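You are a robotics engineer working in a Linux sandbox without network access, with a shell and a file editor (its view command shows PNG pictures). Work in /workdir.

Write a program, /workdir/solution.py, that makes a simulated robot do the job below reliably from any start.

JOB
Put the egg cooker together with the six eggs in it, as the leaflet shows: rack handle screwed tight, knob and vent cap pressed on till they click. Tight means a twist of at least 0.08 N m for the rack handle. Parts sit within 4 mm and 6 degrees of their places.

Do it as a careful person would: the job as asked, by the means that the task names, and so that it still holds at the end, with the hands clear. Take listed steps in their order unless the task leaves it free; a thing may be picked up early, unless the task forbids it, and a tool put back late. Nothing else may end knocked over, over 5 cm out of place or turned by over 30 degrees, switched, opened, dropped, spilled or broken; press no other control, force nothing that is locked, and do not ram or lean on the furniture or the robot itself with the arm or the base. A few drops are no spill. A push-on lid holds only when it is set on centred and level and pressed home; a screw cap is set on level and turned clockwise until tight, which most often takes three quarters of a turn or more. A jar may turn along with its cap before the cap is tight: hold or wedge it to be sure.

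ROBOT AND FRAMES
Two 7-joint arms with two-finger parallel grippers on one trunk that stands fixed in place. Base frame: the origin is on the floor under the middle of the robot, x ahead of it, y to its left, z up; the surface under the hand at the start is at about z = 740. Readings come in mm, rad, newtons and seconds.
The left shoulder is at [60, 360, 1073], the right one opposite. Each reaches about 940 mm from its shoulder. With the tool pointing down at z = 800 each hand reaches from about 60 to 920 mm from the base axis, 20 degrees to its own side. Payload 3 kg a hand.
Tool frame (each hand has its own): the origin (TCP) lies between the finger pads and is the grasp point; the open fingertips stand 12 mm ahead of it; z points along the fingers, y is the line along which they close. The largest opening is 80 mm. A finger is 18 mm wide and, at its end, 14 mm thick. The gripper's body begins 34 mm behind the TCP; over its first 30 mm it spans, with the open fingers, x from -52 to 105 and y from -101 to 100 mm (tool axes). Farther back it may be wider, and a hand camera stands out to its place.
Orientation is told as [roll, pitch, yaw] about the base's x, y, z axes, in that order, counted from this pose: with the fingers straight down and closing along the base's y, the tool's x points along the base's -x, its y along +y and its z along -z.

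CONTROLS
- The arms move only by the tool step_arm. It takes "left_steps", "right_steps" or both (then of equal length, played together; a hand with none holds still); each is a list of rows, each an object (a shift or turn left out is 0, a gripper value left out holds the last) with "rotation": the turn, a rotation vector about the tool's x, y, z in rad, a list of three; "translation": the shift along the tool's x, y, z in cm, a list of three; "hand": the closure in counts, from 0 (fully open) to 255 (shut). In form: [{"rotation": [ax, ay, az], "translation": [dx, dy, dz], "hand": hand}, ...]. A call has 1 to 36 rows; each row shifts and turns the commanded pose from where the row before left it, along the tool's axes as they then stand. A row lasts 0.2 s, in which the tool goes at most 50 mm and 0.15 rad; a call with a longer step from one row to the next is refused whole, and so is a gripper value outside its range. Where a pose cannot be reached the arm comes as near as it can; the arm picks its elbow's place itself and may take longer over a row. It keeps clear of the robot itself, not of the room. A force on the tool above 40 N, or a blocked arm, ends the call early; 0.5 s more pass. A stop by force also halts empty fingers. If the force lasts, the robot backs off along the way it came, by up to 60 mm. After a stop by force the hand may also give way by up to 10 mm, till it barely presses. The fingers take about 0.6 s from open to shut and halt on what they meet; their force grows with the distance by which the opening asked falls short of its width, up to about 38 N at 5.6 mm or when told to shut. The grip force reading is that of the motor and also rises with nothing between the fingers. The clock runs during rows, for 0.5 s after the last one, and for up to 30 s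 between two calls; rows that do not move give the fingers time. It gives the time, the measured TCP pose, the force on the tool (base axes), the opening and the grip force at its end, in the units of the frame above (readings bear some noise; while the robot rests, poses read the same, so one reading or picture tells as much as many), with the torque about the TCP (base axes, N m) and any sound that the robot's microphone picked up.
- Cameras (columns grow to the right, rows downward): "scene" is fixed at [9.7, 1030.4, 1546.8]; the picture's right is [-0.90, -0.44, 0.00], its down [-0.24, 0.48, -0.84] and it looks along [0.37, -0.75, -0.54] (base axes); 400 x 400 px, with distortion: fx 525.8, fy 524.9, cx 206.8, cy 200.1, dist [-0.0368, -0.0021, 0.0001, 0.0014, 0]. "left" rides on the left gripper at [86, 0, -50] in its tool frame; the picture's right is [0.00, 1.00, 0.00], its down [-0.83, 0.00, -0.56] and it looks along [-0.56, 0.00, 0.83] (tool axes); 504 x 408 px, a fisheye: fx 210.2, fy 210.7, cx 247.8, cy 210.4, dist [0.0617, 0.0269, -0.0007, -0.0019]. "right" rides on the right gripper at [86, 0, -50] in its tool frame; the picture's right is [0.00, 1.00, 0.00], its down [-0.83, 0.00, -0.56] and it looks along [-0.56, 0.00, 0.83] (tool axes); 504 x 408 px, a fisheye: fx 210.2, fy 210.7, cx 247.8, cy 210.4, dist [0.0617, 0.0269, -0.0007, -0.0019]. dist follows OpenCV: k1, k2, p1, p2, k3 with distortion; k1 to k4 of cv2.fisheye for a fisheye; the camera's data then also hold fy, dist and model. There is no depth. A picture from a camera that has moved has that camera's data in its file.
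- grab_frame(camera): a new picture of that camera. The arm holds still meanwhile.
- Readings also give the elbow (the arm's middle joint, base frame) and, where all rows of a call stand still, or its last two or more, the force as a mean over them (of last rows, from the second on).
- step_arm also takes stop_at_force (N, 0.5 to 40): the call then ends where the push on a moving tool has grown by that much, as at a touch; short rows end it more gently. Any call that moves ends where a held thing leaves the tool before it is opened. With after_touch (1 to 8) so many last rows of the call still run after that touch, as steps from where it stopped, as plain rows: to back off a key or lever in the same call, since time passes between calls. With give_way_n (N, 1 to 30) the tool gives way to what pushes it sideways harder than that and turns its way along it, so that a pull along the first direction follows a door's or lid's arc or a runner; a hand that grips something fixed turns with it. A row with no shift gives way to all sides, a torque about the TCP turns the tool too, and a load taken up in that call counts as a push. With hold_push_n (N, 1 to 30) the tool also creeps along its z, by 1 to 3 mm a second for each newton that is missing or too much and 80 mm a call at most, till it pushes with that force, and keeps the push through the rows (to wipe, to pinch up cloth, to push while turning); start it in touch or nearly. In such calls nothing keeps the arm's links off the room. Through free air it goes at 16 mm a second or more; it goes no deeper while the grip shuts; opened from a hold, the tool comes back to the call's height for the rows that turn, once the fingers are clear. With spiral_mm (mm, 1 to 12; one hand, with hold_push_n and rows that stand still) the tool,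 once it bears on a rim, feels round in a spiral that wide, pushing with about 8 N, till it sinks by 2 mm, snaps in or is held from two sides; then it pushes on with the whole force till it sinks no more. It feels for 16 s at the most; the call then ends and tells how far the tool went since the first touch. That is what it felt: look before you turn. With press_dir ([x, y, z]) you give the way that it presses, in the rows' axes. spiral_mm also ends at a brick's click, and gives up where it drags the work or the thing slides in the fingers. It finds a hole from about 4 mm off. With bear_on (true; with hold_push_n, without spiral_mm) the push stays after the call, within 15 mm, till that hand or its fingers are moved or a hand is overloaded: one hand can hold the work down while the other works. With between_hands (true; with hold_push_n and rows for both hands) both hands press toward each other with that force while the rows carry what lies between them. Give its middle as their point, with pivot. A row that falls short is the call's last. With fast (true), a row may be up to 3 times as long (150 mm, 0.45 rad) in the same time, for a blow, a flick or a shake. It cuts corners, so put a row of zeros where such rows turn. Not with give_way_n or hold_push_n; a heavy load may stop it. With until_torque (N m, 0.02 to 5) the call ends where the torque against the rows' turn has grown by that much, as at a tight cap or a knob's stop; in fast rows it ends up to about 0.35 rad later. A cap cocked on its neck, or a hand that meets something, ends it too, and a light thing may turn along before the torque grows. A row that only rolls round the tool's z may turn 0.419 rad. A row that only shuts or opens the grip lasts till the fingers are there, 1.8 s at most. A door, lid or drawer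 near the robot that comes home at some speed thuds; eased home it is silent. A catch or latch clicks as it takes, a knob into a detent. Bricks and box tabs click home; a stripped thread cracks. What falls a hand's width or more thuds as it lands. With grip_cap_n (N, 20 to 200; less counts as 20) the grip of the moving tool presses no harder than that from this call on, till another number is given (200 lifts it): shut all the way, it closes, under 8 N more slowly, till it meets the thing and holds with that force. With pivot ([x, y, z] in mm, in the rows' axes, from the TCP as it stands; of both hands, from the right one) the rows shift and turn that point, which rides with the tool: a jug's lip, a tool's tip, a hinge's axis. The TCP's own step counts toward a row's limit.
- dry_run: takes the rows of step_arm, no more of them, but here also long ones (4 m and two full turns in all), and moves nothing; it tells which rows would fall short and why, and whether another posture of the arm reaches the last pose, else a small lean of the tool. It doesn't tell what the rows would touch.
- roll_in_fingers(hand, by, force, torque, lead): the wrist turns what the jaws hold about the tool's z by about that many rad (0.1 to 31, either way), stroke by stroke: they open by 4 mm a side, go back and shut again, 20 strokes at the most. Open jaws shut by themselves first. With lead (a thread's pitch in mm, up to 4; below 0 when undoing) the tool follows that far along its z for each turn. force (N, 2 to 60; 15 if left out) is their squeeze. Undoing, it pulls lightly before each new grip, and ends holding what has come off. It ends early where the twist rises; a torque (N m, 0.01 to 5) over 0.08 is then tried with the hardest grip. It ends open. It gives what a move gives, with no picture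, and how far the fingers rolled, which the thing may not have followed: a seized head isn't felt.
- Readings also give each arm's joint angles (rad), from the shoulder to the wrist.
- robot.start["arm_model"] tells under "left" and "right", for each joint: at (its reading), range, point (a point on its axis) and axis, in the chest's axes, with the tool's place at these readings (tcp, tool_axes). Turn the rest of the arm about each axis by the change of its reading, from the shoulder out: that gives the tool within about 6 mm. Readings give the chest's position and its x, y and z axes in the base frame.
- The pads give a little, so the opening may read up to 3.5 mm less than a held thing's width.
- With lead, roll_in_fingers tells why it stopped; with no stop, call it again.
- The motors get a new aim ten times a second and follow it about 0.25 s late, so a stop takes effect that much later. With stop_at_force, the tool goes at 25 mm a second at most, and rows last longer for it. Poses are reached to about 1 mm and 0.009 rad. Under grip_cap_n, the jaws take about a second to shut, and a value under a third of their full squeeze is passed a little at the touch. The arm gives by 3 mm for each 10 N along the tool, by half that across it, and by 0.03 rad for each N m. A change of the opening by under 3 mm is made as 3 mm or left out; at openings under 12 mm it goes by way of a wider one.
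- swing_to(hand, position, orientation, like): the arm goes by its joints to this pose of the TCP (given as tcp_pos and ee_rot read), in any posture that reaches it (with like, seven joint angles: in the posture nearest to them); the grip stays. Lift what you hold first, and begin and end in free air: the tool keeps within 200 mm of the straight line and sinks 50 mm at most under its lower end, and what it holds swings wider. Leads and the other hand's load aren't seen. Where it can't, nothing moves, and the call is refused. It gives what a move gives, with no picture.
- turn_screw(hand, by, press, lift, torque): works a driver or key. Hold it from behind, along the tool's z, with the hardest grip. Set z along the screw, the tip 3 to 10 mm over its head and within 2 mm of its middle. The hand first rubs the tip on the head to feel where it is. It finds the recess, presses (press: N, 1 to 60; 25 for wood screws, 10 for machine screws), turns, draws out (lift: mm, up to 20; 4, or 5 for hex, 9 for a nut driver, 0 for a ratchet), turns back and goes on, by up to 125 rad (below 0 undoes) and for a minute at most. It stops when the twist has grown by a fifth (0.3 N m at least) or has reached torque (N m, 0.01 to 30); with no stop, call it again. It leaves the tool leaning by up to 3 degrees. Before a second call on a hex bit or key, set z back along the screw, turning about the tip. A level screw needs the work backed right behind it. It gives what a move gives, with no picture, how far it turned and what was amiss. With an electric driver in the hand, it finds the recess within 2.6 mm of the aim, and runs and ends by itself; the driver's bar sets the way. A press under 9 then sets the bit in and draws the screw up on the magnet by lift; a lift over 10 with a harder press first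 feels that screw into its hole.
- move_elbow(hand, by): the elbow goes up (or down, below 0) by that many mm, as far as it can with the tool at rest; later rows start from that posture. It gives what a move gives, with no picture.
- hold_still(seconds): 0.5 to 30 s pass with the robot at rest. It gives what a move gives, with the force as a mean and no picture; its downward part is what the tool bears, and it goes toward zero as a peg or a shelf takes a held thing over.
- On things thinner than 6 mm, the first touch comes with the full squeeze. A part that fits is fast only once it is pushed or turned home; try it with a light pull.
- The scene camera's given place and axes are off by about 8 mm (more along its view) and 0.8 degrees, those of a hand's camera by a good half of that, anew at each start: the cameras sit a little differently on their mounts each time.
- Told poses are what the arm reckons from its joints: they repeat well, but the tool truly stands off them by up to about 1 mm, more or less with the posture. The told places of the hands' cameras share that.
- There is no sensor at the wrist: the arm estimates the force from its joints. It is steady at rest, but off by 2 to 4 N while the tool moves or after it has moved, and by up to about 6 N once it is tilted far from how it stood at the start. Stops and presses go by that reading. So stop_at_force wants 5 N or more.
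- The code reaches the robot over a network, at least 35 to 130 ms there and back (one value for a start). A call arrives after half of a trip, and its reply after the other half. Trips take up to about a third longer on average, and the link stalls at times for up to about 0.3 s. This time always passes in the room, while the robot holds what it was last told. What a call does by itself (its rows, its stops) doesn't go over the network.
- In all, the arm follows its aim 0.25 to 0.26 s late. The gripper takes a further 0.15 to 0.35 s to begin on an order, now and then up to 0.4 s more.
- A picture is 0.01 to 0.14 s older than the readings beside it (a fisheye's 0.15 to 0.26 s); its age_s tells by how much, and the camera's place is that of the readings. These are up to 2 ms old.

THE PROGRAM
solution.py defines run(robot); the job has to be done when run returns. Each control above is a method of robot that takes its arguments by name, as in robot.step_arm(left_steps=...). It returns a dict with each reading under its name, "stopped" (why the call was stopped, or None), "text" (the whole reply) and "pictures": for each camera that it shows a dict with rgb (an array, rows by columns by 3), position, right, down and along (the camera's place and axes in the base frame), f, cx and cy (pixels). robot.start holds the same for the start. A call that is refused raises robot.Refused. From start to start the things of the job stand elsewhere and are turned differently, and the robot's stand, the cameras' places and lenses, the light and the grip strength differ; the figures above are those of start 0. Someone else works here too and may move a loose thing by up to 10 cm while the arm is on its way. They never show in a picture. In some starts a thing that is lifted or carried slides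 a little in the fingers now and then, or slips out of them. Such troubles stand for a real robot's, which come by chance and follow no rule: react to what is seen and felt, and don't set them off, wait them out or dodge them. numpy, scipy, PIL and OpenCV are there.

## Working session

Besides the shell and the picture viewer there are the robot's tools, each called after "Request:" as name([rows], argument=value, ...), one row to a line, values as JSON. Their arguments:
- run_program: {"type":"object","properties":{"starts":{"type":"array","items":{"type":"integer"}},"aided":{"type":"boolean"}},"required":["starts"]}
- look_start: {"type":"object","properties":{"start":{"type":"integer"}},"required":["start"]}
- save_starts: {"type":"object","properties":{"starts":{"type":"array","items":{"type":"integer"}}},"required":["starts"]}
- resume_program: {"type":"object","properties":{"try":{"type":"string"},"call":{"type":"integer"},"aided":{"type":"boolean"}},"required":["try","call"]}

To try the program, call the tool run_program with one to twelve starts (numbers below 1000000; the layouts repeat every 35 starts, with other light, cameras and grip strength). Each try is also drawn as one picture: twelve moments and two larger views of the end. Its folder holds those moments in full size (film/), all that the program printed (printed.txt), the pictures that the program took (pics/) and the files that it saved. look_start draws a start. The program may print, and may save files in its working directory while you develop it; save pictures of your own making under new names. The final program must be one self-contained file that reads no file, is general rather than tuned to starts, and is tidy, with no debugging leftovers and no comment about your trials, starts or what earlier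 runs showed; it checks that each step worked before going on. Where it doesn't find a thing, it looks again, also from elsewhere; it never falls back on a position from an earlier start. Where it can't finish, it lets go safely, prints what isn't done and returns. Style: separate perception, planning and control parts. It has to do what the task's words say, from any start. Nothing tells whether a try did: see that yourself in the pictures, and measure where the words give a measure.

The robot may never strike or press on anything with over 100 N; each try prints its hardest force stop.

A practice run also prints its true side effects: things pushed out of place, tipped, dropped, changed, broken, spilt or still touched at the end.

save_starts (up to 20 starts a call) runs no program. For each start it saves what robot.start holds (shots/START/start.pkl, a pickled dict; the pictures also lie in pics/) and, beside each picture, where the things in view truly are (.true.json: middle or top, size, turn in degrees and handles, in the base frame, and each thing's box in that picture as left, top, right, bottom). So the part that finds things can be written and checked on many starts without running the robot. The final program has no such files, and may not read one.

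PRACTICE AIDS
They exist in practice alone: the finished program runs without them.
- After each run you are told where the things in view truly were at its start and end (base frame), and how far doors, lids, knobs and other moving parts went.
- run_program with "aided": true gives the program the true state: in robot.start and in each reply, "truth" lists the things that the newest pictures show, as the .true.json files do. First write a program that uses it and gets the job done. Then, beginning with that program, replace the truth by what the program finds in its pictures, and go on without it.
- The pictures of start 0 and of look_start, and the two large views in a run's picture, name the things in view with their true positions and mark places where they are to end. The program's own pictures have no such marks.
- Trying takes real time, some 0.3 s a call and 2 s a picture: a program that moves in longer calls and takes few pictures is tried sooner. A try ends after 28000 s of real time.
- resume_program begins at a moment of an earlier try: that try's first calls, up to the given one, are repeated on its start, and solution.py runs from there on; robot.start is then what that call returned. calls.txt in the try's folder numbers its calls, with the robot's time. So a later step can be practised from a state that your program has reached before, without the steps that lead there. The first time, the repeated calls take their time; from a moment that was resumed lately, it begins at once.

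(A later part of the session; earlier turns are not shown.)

```bash
cd /workdir; ls; wc -l src/*.py dev/*.py; for s in 2 5 12; do echo "=== $s"; cut -c1-260 runs/011_start$s/log.txt | grep '^> ' | head -80; done
```

```text
dev
pics
runs
shots
solution.py
src
start0
v
   17 src/a_head.py
  267 src/b_geom.py
   74 src/c_parts.py
  152 src/d_see.py
   50 src/d_see2.py
  198 src/d_see3.py
   64 src/d_see4.py
  101 src/e_kin.py
  171 src/f_plan.py
  109 src/g_ctl.py
  211 src/h_job.py
   43 dev/cam.py
   39 dev/dbg.py
   69 dev/dims.py
   17 dev/e0.py
    8 dev/e1.py
   14 dev/e2.py
   51 dev/lib.py
   17 dev/mont.py
   13 dev/sh.py
   42 dev/shapes_dev.py
   22 dev/t.py
   22 dev/t2.py
   15 dev/t3.py
   14 dev/tab.py
   45 dev/xlib.py
 1845 total
=== 2
> leaflet [(0.89, array([920., -22., 873.])), (0.17, array([954., -17., 873.]))]
> find water beaker 0.49 [511. -96. 773.] 0.0
> find rack handle 0.79 [393. -99. 752.] 1.37
> find timer knob 0.83 [778. 145. 749.] 0.0
> find vent cap 0.88 [367. 252. 747.] 0.0
> find egg 0.8 [ 426. -177.  771.] 0.0
> find egg 0.77 [ 498. -173.  771.] 0.0
> find egg 0.75 [ 432. -301.  771.] 0.0
> find egg 0.73 [ 429. -239.  771.] 0.0
> find egg 0.71 [ 501. -236.  771.] 0.0
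> find egg 0.37 [ 778. -180.  767.] 0.0
> find egg 0.35 [ 777. -179.  767.] 0.0
> plan timer knob left 17.0 [(18.0, array([778., 145., 757.]), array([0., 0., 0.]), 0), (12.0, array([417.,  93., 786.]), array([0., 0., 0.]), 14)]
>   locate timer knob 0.55 [-1.4  0.1  0. ] [ 0.   0.  -0.4]
>   locate timer knob 0.37 [-0.1 -0.1  0. ] [-0.1  0.4  0. ]
>   locate base 0.35 [-1.1  0.9  1.2] [0.  0.  0.4]
>   touch [ 0.4 -0.   9.2]
>   pressed snap [ 0.5  0.4 -0.3] he left tool went since the first touch: [0.2, 0.6, -9.3]
>   locate timer knob 0.42 [-0.4 -0.4  0.1] [-1.5  2.3  0. ]
> SEATED timer knob [ 0.2  0.  -0.2] 2.4 q3 0.166
> plan water beaker left 20.6 [(18.0, array([511., -96., 796.]), array([0., 0., 0.]), -40), (18.0, array([418.,  15., 811.]), array([0., 0., 0.]), -16)]
>   locate water beaker 0.23 [0.5 0.8 0. ] [ 0.  0. -0.]
=== 5
> leaflet [(0.93, array([982., -57., 873.]))]
> find water beaker 0.62 [ 569. -223.  773.] 0.0
> find rack handle 0.82 [ 515. -219.  752.] 1.37
> find timer knob 0.89 [800. -66. 749.] 0.0
> find vent cap 0.95 [479.  74. 747.] 0.0
> find egg 0.86 [ 477. -421.  771.] 0.0
> find egg 0.85 [ 549. -425.  771.] 0.0
> find egg 0.84 [ 555. -301.  771.] 0.0
> find egg 0.82 [ 483. -297.  770.] 0.0
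> find egg 0.81 [ 480. -359.  771.] 0.0
> find egg 0.75 [ 552. -363.  771.] 0.0
> plan timer knob right 15.1 [(18.0, array([800., -67., 760.]), array([ 9., -3.,  0.]), 70), (12.0, array([468., -22., 789.]), array([ 3., -9.,  0.]), 20)]
>   locate timer knob 0.63 [-2.1  1.5  0. ] [ 0.   0.  -4.7]
>   locate timer knob 0.41 [-1.   0.3  1.7] [-0.2  1.1 -0.2]
>   locate base 0.4 [-1.3  0.5  1.6] [0.  0.  0.1]
>   touch [ 0.3 -0.8 10.2]
>   pressed snap [ 0.  -1.2  0.2] ght tool went since the first touch: [-0.5, -0.8, -9.6]
>   locate timer knob 0.48 [-0.2  0.2  0.6] [-2.6 -0.3 -0. ]
> SEATED timer knob [-0.1 -0.8  0.8] 2.2 q3 0.723
> plan water beaker right 19.6 [(18.0, array([ 569., -223.,  796.]), array([0., 0., 0.]), 20), (9.0, array([ 465., -100.,  812.]), array([0., 0., 0.]), 50)]
>   locate water beaker 0.33 [0.8 1.7 0. ] [0.  0.  5.2]
>   locate water beaker 0.67 [-1.7 -0.7  2.9] [ 0.6 -0.2  0. ]
>   locate base 0.53 [ 0.1  0.3 -0.3] [ 0.  0. -0.]
>   touch [-0.4  0.4  1.6]
>   locate water beaker 0.53 [ 0.4 -1.1 -0.7] [-1.1 -0.1 -0. ]
> SEATED water beaker [-0.2 -0.9  1. ] 1.2 q3 0.616
> plan rack right 19.8 [(18.0, array([491., 195., 774.]), array([0., 0., 0.]), 31), (18.0, array([580., -59., 816.]), array([0., 0., 0.]), 30)]
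>   locate rack 0.25 [-1.4  0.3  0. ] [0.  0.  0.1]
=== 12
> leaflet [(0.89, array([922.,  -2., 873.]))]
> find water beaker 0.61 [589. -99. 773.] 0.0
> find rack handle 0.77 [406. -95. 762.] 0.0
> find timer knob 0.9 [789. 130. 749.] 0.0
> find vent cap 0.92 [358.  89. 747.] 0.0
> find egg 0.81 [ 413. -167.  771.] 0.0
> find egg 0.78 [ 419. -230.  771.] 0.0
> find egg 0.77 [ 497. -284.  770.] 0.0
> find egg 0.76 [ 491. -222.  770.] 0.0
> find egg 0.73 [ 426. -291.  772.] 0.0
> find egg 0.52 [666. -71. 767.] 0.0
> plan timer knob left 16.7 [(18.0, array([789., 130., 757.]), array([0., 0., 0.]), 0), (12.0, array([419.,  78., 786.]), array([0., 0., 0.]), -10)]
>   locate timer knob 0.57 [-1.3  1.1  0. ] [0. 0. 0.]
>   locate timer knob 0.3 [ 1.4  1.1 -0.3] [ 0.1  0.7 -0. ]
>   locate base 0.24 [-0.3  1.6  1.1] [0.  0.  0.2]
>   touch [-0.3 -0.5 10. ]
>   pressed snap [-0.2  0.1 -3.6] 43]
>   locate timer knob 0.35 [-0.2  1.2  4.7] [0.3 1.4 0. ]
> SEATED timer knob [-0.3  1.2  1.1] 1.1 q3 0.195
> plan water beaker left 20.2 [(18.0, array([590., -99., 796.]), array([0., 0., 0.]), -50), (18.0, array([416.,   0., 810.]), array([0., 0., 0.]), -30)]
>   locate water beaker 0.35 [-0.1  1.8  0. ] [0.  0.  0.4]
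>   locate water beaker 0.49 [-0.2  0.6  2.2] [-1.1 -0.4 -0.1]
>   locate base 0.47 [0.3 1.2 0.6] [0.  0.  0.2]
>   touch [-0.1 -0.1  1.5]
>   locate water beaker 0.36 [-1.1  1.9 -0.9] [1.1 0.2 0. ]
> SEATED water beaker [-1.1  1.6  0.7] 0.9 q3 0.438
> plan rack left 20.3 [(18.0, array([482., 299., 774.]), array([0., 0., 0.]), -3), (18.0, array([531.,  42., 815.]), array([0., 0., 0.]), 0)]
>   locate rack 0.51 [-0.3  1.   0. ] [0.  0.  0.1]
>   locate rack 0.3 [-0.1  1.7  1.2] [-0.1 -0.2  0. ]
>   locate base 0.72 [-0.9  0.4 -0.4] [ 0.   0.  -0.1]
>   touch [ 0.2 -0.2  0.3]
>   locate rack 0.35 [ 0.1 -0.2  0. ] [-0.  0. -0.]
> SEATED rack [ 0.4 -0.4  0.3] 0.2 q3 0.237
> plan rack handle left 20.7 [(18.0, array([407., -95., 777.]), array([0., 0., 0.]), -50), (18.0, array([530.,  42., 867.]), array([-0., -0.,  0.]), -50)]
>   locate rack handle 0.35 [1.8 1.  0. ] [ 0.  0. -0.]
>   locate rack handle 0.14 [ 0.1  0.7 -0.2] [-0.1 -0.1  0. ]
>   locate rack 0.6 [-0.6 -0.7  0.2] [-0.   0.  -0.1]
>   touch [-0.1  0.1  9. ]
>   pressed [0.6 0.1 2.2] f: [3.142, -3.84]
>   locate rack handle 0.18 [0.3 2.6 0.4] [ 3.2 -0.2  0. ]
> SEATED rack handle [-0.6 -0.2  2.2] 0.1 q3 0.546
>   locate rack handle 0.15 [ 0.2 -1.  -0. ] [-2.8 -0.1 -0. ]
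>   roll time_s: 207.3
>   roll time_s: 252.1
>   locate rack handle 0.13 [-0.3 -0.3  0.6] [ 0.2  0.1 -0. ]
> plan egg left 12.8 [(4.5, array([ 414., -168.,  776.]), array([8., 6., 0.]), -55), (6.0, array([493.,  41., 820.]), array([  3., -10.,   0.]), -160)]
>   locate egg 0.02 [-0.8  4.1  3.9] [ 0.  0. -0.]
```

```bash
cd /workdir; cat src/a_head.py src/b_geom.py src/c_parts.py
```

```text
"""Assembles the egg cooker as its leaflet shows.

Order of work: beaker and timer knob, rack, rack handle, six eggs, upper tier,
four poaching cups, lid, vent cap.  Lengths are in mm, angles in rad.

The file has five parts: geometry (poses and shapes), perception (finding parts
in the hand cameras' pictures), planning (reach and clearance), control (moving
one arm) and the job itself.
"""
import itertools
import math

import cv2
import numpy as np
from scipy import ndimage
from scipy.spatial.transform import Rotation


# =============================================================================
# Geometry
# =============================================================================

UP = np.array([0.0, 0.0, 1.0])


def unit(v):
    v = np.asarray(v, float)
    return v / (np.linalg.norm(v, axis=-1, keepdims=True) + 1e-12)


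def turn(vector):
    """Rotation matrix of a rotation vector."""
    return cv2.Rodrigues(np.asarray(vector, float))[0]


def turn_vector(matrix):
    return Rotation.from_matrix(matrix).as_rotvec()


def about_z(angle):
    return turn(UP * angle)


def swing_between(a, b):
    """The smallest rotation that takes direction a to direction b."""
    normal = np.cross(a, b)
    size = np.linalg.norm(normal)
    if size < 1e-9:
        normal = np.cross(a, [1.0, 0.0, 0.0] if abs(a[0]) < 0.9 else [0.0, 1.0, 0.0])
    return turn(unit(normal) * math.atan2(size, np.dot(a, b)))


def wrap(angle, period=2 * math.pi):
    return (angle + period / 2) % period - period / 2


class Pose:
    """A place and a rotation; a @ b chains two poses."""

    def __init__(self, p=(0.0, 0.0, 0.0), R=None):
        self.p = np.array(p, float)
        self.R = np.eye(3) if R is None else np.array(R, float)

    @staticmethod
    def flat(x, y, z, yaw=0.0):
        return Pose([x, y, z], about_z(yaw))

    def __matmul__(self, other):
        return Pose(self.p + self.R @ other.p, self.R @ other.R)

    def inverse(self):
        return Pose(-self.R.T @ self.p, self.R.T)

    def to_world(self, points):
        return np.asarray(points, float) @ self.R.T + self.p

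    def to_local(self, points):
        return (np.asarray(points, float) - self.p) @ self.R

    def shifted(self, offset):
        return Pose(self.p + offset, self.R)

    def raised(self, height):
        return self.shifted(UP * height)

    def turned(self, matrix, pivot):
        return Pose(pivot + matrix @ (self.p - pivot), matrix @ self.R)

    @property
    def axis(self):
        return self.R[:, 2]

    @property
    def tilt(self):
        return math.acos(np.clip(self.R[2, 2], -1, 1))

    @property
    def yaw(self):
        return math.atan2(self.R[1, 0] - self.R[0, 1], self.R[0, 0] + self.R[1, 1])


# Colour cues, as weights on the logarithms of red, green and blue.  An edge's
# cue says in which way its inner side differs from its outer side.
ANY = np.zeros(3)
BRIGHT = np.array([1.0, 1.0, 1.0]) / 3
TEAL = np.array([-1.0, 0.7, 0.3])
RED = np.array([1.0, -1.0, 0.0])
PALE = np.array([-1.0, 0.0, 1.0])


class Loop:
    """A level edge with the form of a rounded rectangle or a circle."""

    def __init__(self, half, corner, z, cue, at=(0.0, 0.0), keep=None, spacing=4.0):
        hx, hy = (half, half) if np.isscalar(half) else half
        points, normals = [], []
        arc_count = max(4, round(corner * math.pi / 2 / spacing))
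        for quarter, (sx, sy) in enumerate(((1, 1), (-1, 1), (-1, -1), (1, -1))):
            angles = (quarter + (np.arange(arc_count) + 0.5) / arc_count) * math.pi / 2
            out = np.stack([np.cos(angles), np.sin(angles)], 1)
            centre = np.array([sx * (hx - corner), sy * (hy - corner)])
            points.append(centre + corner * out)
            normals.append(out)
            following = centre * ((-1, 1) if quarter % 2 == 0 else (1, -1))
            count = round(np.linalg.norm(following - centre) / spacing)
            side = np.array([-math.sin(quarter * math.pi / 2), math.cos(quarter * math.pi / 2)])
            shares = (np.arange(count)[:, None] + 0.5) / max(count, 1)
            points.append(centre + shares * (following - centre) + corner * side)
            normals.append(np.tile(side, (count, 1)))
        points, normals = np.concatenate(points) + at, np.concatenate(normals)
        if keep:
            normals, points = normals[keep(points)], points[keep(points)]
        self.points = np.column_stack([points, np.full(len(points), z)])
        self.normals = np.column_stack([normals, np.zeros(len(points))])
        self.z, self.cue = z, cue


def circle(radius, z, cue, at=(0.0, 0.0)):
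    return Loop(radius, radius, z, cue, at, spacing=3.0)


class Prism:
    """An upright solid on a rounded rectangle."""

    def __init__(self, half, corner, z0, z1, at=(0.0, 0.0)):
        self.half, self.corner, self.at = np.broadcast_to(half, 2), corner, np.array(at)
        self.z0, self.z1 = z0, z1

    def distance(self, points):
        q = np.abs(points[..., :2] - self.at) - self.half + self.corner
        side = (np.hypot(np.maximum(q[..., 0], 0), np.maximum(q[..., 1], 0))
                + np.minimum(q.max(-1), 0) - self.corner)
        end = np.maximum(self.z0 - points[..., 2], points[..., 2] - self.z1)
        return np.hypot(np.maximum(side, 0), np.maximum(end, 0)) + np.minimum(np.maximum(side, end), 0)

    def surface(self, spacing):
        """Points that cover the solid's skin."""
        levels = np.linspace(self.z0, self.z1, math.ceil((self.z1 - self.z0) / spacing) + 1)
        grids = [np.linspace(-h, h, math.ceil(2 * h / spacing) + 1) for h in self.half]
        x, y = (g.ravel() for g in np.meshgrid(*grids))
        rim = (np.abs(x) == self.half[0]) | (np.abs(y) == self.half[1])
        flat = np.column_stack([x, y])
        core = np.clip(flat, self.corner - self.half, self.half - self.corner)
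        reach = np.linalg.norm(flat - core, axis=1, keepdims=True)
        flat = core + unit(flat - core) * np.minimum(reach, self.corner) + self.at
        layers = [flat if z in (self.z0, self.z1) else flat[rim] for z in levels]
        return np.concatenate([np.column_stack([f, np.full(len(f), z)]) for f, z in zip(layers, levels)])


class Lathe:
    """A solid of revolution, from (radius, height) pairs that go upward."""

    def __init__(self, profile, cue=None, at=(0.0, 0.0)):
        self.profile = np.array([(0, profile[0][1]), *profile, (0, profile[-1][1])], float)
        self.cue, self.at = cue, np.array([*at, 0.0])
        self.steps = np.diff(self.profile, axis=0)
        self.faces = unit(self.steps[:, ::-1] * (1, -1))
        self.z0, self.z1 = self.profile[0, 1], self.profile[-1, 1]

    def radius_at(self, z):
        return np.interp(z, self.profile[1:-1, 1], self.profile[1:-1, 0], left=0, right=0)

    def distance(self, points):
        r = np.hypot(points[..., 0] - self.at[0], points[..., 1] - self.at[1])
        z = points[..., 2]
        nearest = np.full(r.shape, np.inf)
        for (r0, z0), (dr, dz) in zip(self.profile, self.steps):
            share = np.clip(((r - r0) * dr + (z - z0) * dz) / (dr * dr + dz * dz), 0, 1)
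            nearest = np.minimum(nearest, (r - r0 - share * dr) ** 2 + (z - z0 - share * dz) ** 2)
        return np.sqrt(nearest) * np.where(r < self.radius_at(z), -1, 1)

    def _along_profile(self, spacing):
        """Points on the profile and the profile's normals there."""
        counts = np.maximum(1, np.round(np.linalg.norm(self.steps, axis=1) / spacing)).astype(int)
        index = np.repeat(np.arange(len(counts)), counts)
        shares = np.concatenate([(np.arange(n) + 0.5) / n for n in counts])
        return self.profile[index] + shares[:, None] * self.steps[index], self.faces[index]

    def surface(self, spacing):
        rings = np.concatenate([self._along_profile(spacing)[0], self.profile])
        angles = [np.linspace(0, 2 * math.pi, math.ceil(2 * math.pi * r / spacing) + 1, endpoint=False)
                  for r, _ in rings]
        return self.at + np.concatenate([np.column_stack([r * np.cos(a), r * np.sin(a), np.full(len(a), z)])
                                         for (r, z), a in zip(rings, angles)])

    def outline(self, eye):
        """Points of the outline as seen from eye, with their outward normals."""
        eye = eye - self.at
        reach, bearing = math.hypot(eye[0], eye[1]) + 1e-6, math.atan2(eye[1], eye[0])
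        rz, normal = self._along_profile(2.5)
        cosine = (rz[:, 0] - normal[:, 1] * (eye[2] - rz[:, 1]) / np.maximum(normal[:, 0], 1e-6)) / reach
        seen = np.abs(cosine) < 0.98
        angles = bearing + np.concatenate([np.arccos(cosine[seen]), -np.arccos(cosine[seen])])
        rz, normal = np.tile(rz[seen], (2, 1)), np.tile(normal[seen], (2, 1))

        def revolve(pairs, angles):
            return np.column_stack([pairs[:, 0] * np.cos(angles), pairs[:, 0] * np.sin(angles), pairs[:, 1]])

        points, normals = [revolve(rz, angles)], [revolve(normal, angles)]
        for (r, z), below, above in zip(self.profile[1:-1], self.faces[:-1], self.faces[1:]):
            if below[0] * above[1] - below[1] * above[0] <= 0:
                continue
            angles = bearing + np.linspace(0, 2 * math.pi, max(12, round(2.5 * r)), endpoint=False)
            facing = [n[0] * (reach * np.cos(angles - bearing) - r) + n[1] * (eye[2] - z) for n in (below, above)]
            edge = facing[0] * facing[1] < 0
            blend = np.abs(facing[1][edge, None]) * below + np.abs(facing[0][edge, None]) * above
            points.append(revolve(np.tile((r, z), (edge.sum(), 1)), angles[edge]))
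            normals.append(revolve(unit(blend), angles[edge]))
        return np.concatenate(points) + self.at, np.concatenate(normals)


class Shape:
    """A part's solids, visible edges and colour; the origin is the middle of its foot."""

    def __init__(self, name, solids, loops=(), tint=(0, 0, 0), symmetry=0, tilts=(0,), bulk=()):
        self.name, self.solids, self.loops = name, solids, loops
        self.tint = np.array(tint)  # its colour against the table top's, as View.tints counts it
        self.symmetry = symmetry  # smallest turn that leaves it alike; 0 for a round part
        self.tilts = np.radians(tilts)  # tilts of its axis at which it can rest on the table
        self.skin = np.concatenate([s.surface(6.0) for s in solids])
        self.fine_skin = np.concatenate([s.surface(1.0) for s in (*solids, *bulk)]).astype(np.float32)
        self.height = max(s.z1 for s in solids)
        self.middle = UP * self.height / 2
        self.radius = np.hypot(self.skin[:, 0], self.skin[:, 1]).max()
        self.reach = np.linalg.norm(self.skin - self.middle, axis=1).max()

    def distance(self, points):
        return np.min([s.distance(points) for s in self.solids], axis=0)

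    def resting(self, tilt):
        """Its pose at that tilt, counted from the point of the table under its middle."""
        R = turn([0, tilt, 0])
        return Pose(-R @ self.middle - UP * ((self.skin - self.middle) @ R[2]).min(), R)

    def edges(self, eye):
        """Edge points, their tangents, outward normals and cues, as seen from eye."""
        parts = [(l.points, np.cross(UP, l.normals), l.normals, l.cue) for l in self.loops if eye[2] > l.z]
        for solid in self.solids:
            if isinstance(solid, Lathe) and solid.cue is not None:
                points, normals = solid.outline(eye)
                parts.append((points, unit(np.cross(normals, eye - points)), normals, solid.cue))
        if not parts:
            return (np.zeros((0, 3)),) * 4
        cues = np.concatenate([np.tile(part[3], (len(part[0]), 1)) for part in parts])
        return (*(np.concatenate([part[i] for part in parts]) for i in range(3)), cues)


class Part:
    """A shape at a pose in the base frame."""

    def __init__(self, shape, pose):
        self.shape, self.pose = shape, pose

    @property
    def middle(self):
        return self.pose.to_world(self.shape.middle)

    def distance(self, points):
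        """Distance of points from the part; only a lower bound for far points."""
        result = np.linalg.norm(points - self.middle, axis=-1) - self.shape.reach
        near = result < 30
        if near.any():
            result[near] = self.shape.distance(self.pose.to_local(points[near]))
        return result

# -----------------------------------------------------------------------------
# The cooker's parts and the hand.  A part's y axis runs along its long side;
# the base's control panel lies on its -x side.
# -----------------------------------------------------------------------------

TABLE = 740.0
WELL, SHAFT = (-114.4, -40.2), (-111.3, 38.0)
EGG_HOLES = [(x, y) for y in (0, -60, 60) for x in (35, -35)]
CUP_HOLES = [(x, y) for x in (33, -33) for y in (-50, 50)]


def lip(z0, z1):
    """The low wall round the top of the base and of the tier."""
    return ([Prism((2, 82), 1, z0, z1, (x, 0)) for x in (-69, 69)]
            + [Prism((55, 2), 1, z0, z1, (0, y)) for y in (-96, 96)]
            + [Prism(3, 3, z0, z1, (x, y)) for x in (-63, 63) for y in (-90, 90)])


def egg_profile():
    angles = np.linspace(0.15, math.pi - 0.15, 15)
    return list(zip(21.3 * np.sin(angles) * (1 + 0.05 * np.cos(angles)), 28 - 28.3 * np.cos(angles)))


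BASE = Shape(
    "base",
    [Prism((77, 104), 31, 0, 40.5), Prism((40, 74.5), 12.5, 0, 28, (-102.3, 0)), *lip(40, 56),
     Prism((5, 75), 1, 40, 47.5, (-72, 0)), Lathe([(2.8, 28), (2.8, 39)], -BRIGHT, SHAFT)],
    [Loop((67, 94), 20, 56, -BRIGHT), Loop((67, 94), 20, 40.7, BRIGHT),
     Loop((77, 104), 31, 47.6, BRIGHT + PALE / 2, keep=lambda p: p[:, 0] > -60),
     Loop((40, 74.5), 12.5, 28, BRIGHT + PALE / 2, (-102.3, 0), keep=lambda p: p[:, 0] < -84),
     circle(16.5, 28, -BRIGHT, WELL)],
    tint=(-0.15, 0.29, 0.3), symmetry=2 * math.pi)
RACK = Shape(
    "rack",
    [Prism((65, 92), 18, 0, 15), Lathe([(7.8, 19), (7.8, 41)], -BRIGHT), Lathe([(3, 41), (3, 51)], -TEAL)],
    [Loop((65, 92), 18, 19, TEAL + BRIGHT), *(circle(18.6, 19, -BRIGHT, at) for at in EGG_HOLES),
     *(circle(16, 15, -TEAL, at) for at in EGG_HOLES)],
    tint=(-0.67, 0.29, -0.15), symmetry=math.pi, bulk=[Prism((65, 92), 18, 0, 19)])
TIER = Shape(
    "upper tier",
    [Prism((75, 102), 28, 0, 88), *lip(88, 96), Lathe([(7.8, 88), (7.8, 118)], -BRIGHT)],
    [Loop((66.6, 93.7), 20, 96, -BRIGHT), Loop((75, 102), 28, 88, BRIGHT),
     *(circle(24.9, 88, -BRIGHT, at) for at in CUP_HOLES)],
    tint=(-0.14, 0.2, 0.15), symmetry=math.pi)
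LID = Shape(
    "lid",
    [Prism((75, 102), 28, 0, 20), Prism((69, 96), 22, 20, 34), Prism((61.5, 88.7), 14.5, 34, 46),
     Lathe([(15.8, 46.4), (12.8, 50), (11.8, 50.5), (11.8, 70.3), (5.8, 70.3), (5.8, 77)], -BRIGHT)],
    [Loop((61.5, 88.7), 14.5, 46.4, BRIGHT), Loop((75, 102), 28, 18, PALE / 2 + TEAL / 2)],
    tint=(-0.2, 0.27, 0.05), symmetry=math.pi)
CUP = Shape("poaching cup", [Lathe([(22, 0), (22, 13), (28, 13), (28, 32)], RED)], [circle(25.7, 32, -BRIGHT)],
            tint=(0.39, -0.38, -0.6))
KNOB = Shape("timer knob", [Lathe([(14.5, 0), (13, 18)], -BRIGHT)], tint=(-0.15, 0.19, -0.75))
CAP = Shape("vent cap", [Lathe([(11.7, 0), (11.7, 11.9), (9.8, 14)], RED)], tint=(0.67, 0.13, -0.37))
BEAKER = Shape("water beaker", [Lathe([(12.6, 0), (17, 66)], ANY)],
               [circle(14.6, 66, -BRIGHT), circle(17.2, 66, BRIGHT)], tint=(-0.08, 0.14, -0.3))
EGG = Shape("egg", [Lathe(egg_profile(), ANY)], tint=(0.02, -0.04, -0.1), tilts=(0, 87))
HANDLE = Shape("rack handle", [Lathe([(8.1, 0), (6.2, 30.8), (13.7, 30.8), (13.7, 42), (11.6, 44)], TEAL)],
               tint=(-0.68, 0.23, -0.35), tilts=(0, 78.5))
LEAFLET = Shape("leaflet", [Prism((153, 210), 1, 0, 2)],
                [Loop((148.5, 210), 1, 2, BRIGHT + PALE, (-4.5, 0), keep=lambda p: p[:, 0] > 85, spacing=6)],
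                tint=(-0.16, 0.23, 0.25), symmetry=2 * math.pi, tilts=(60,))

# The hand in the tool's axes.
PALM = Prism((19, 101), 6, -60, -34)
HAND_BODY = [PALM, Prism((26, 102), 8, -106, -60), Prism((17, 18), 1, -80, -42, (-37, 0)),
             Prism((16, 18), 1, -82, -47, (89, 0)), Prism((26, 8), 1, -96, -68, (50, 0))]


def finger_solids(opening):
    sections = (((9, 7), 7, -8, 12), ((9.5, 7), 12, -19, -8), ((10.5, 10), 16, -34, -19))
    return [Prism(half, 1, z0, z1, (0, side * (opening / 2 + out)))
            for side in (-1, 1) for half, out, z0, z1 in sections]
```

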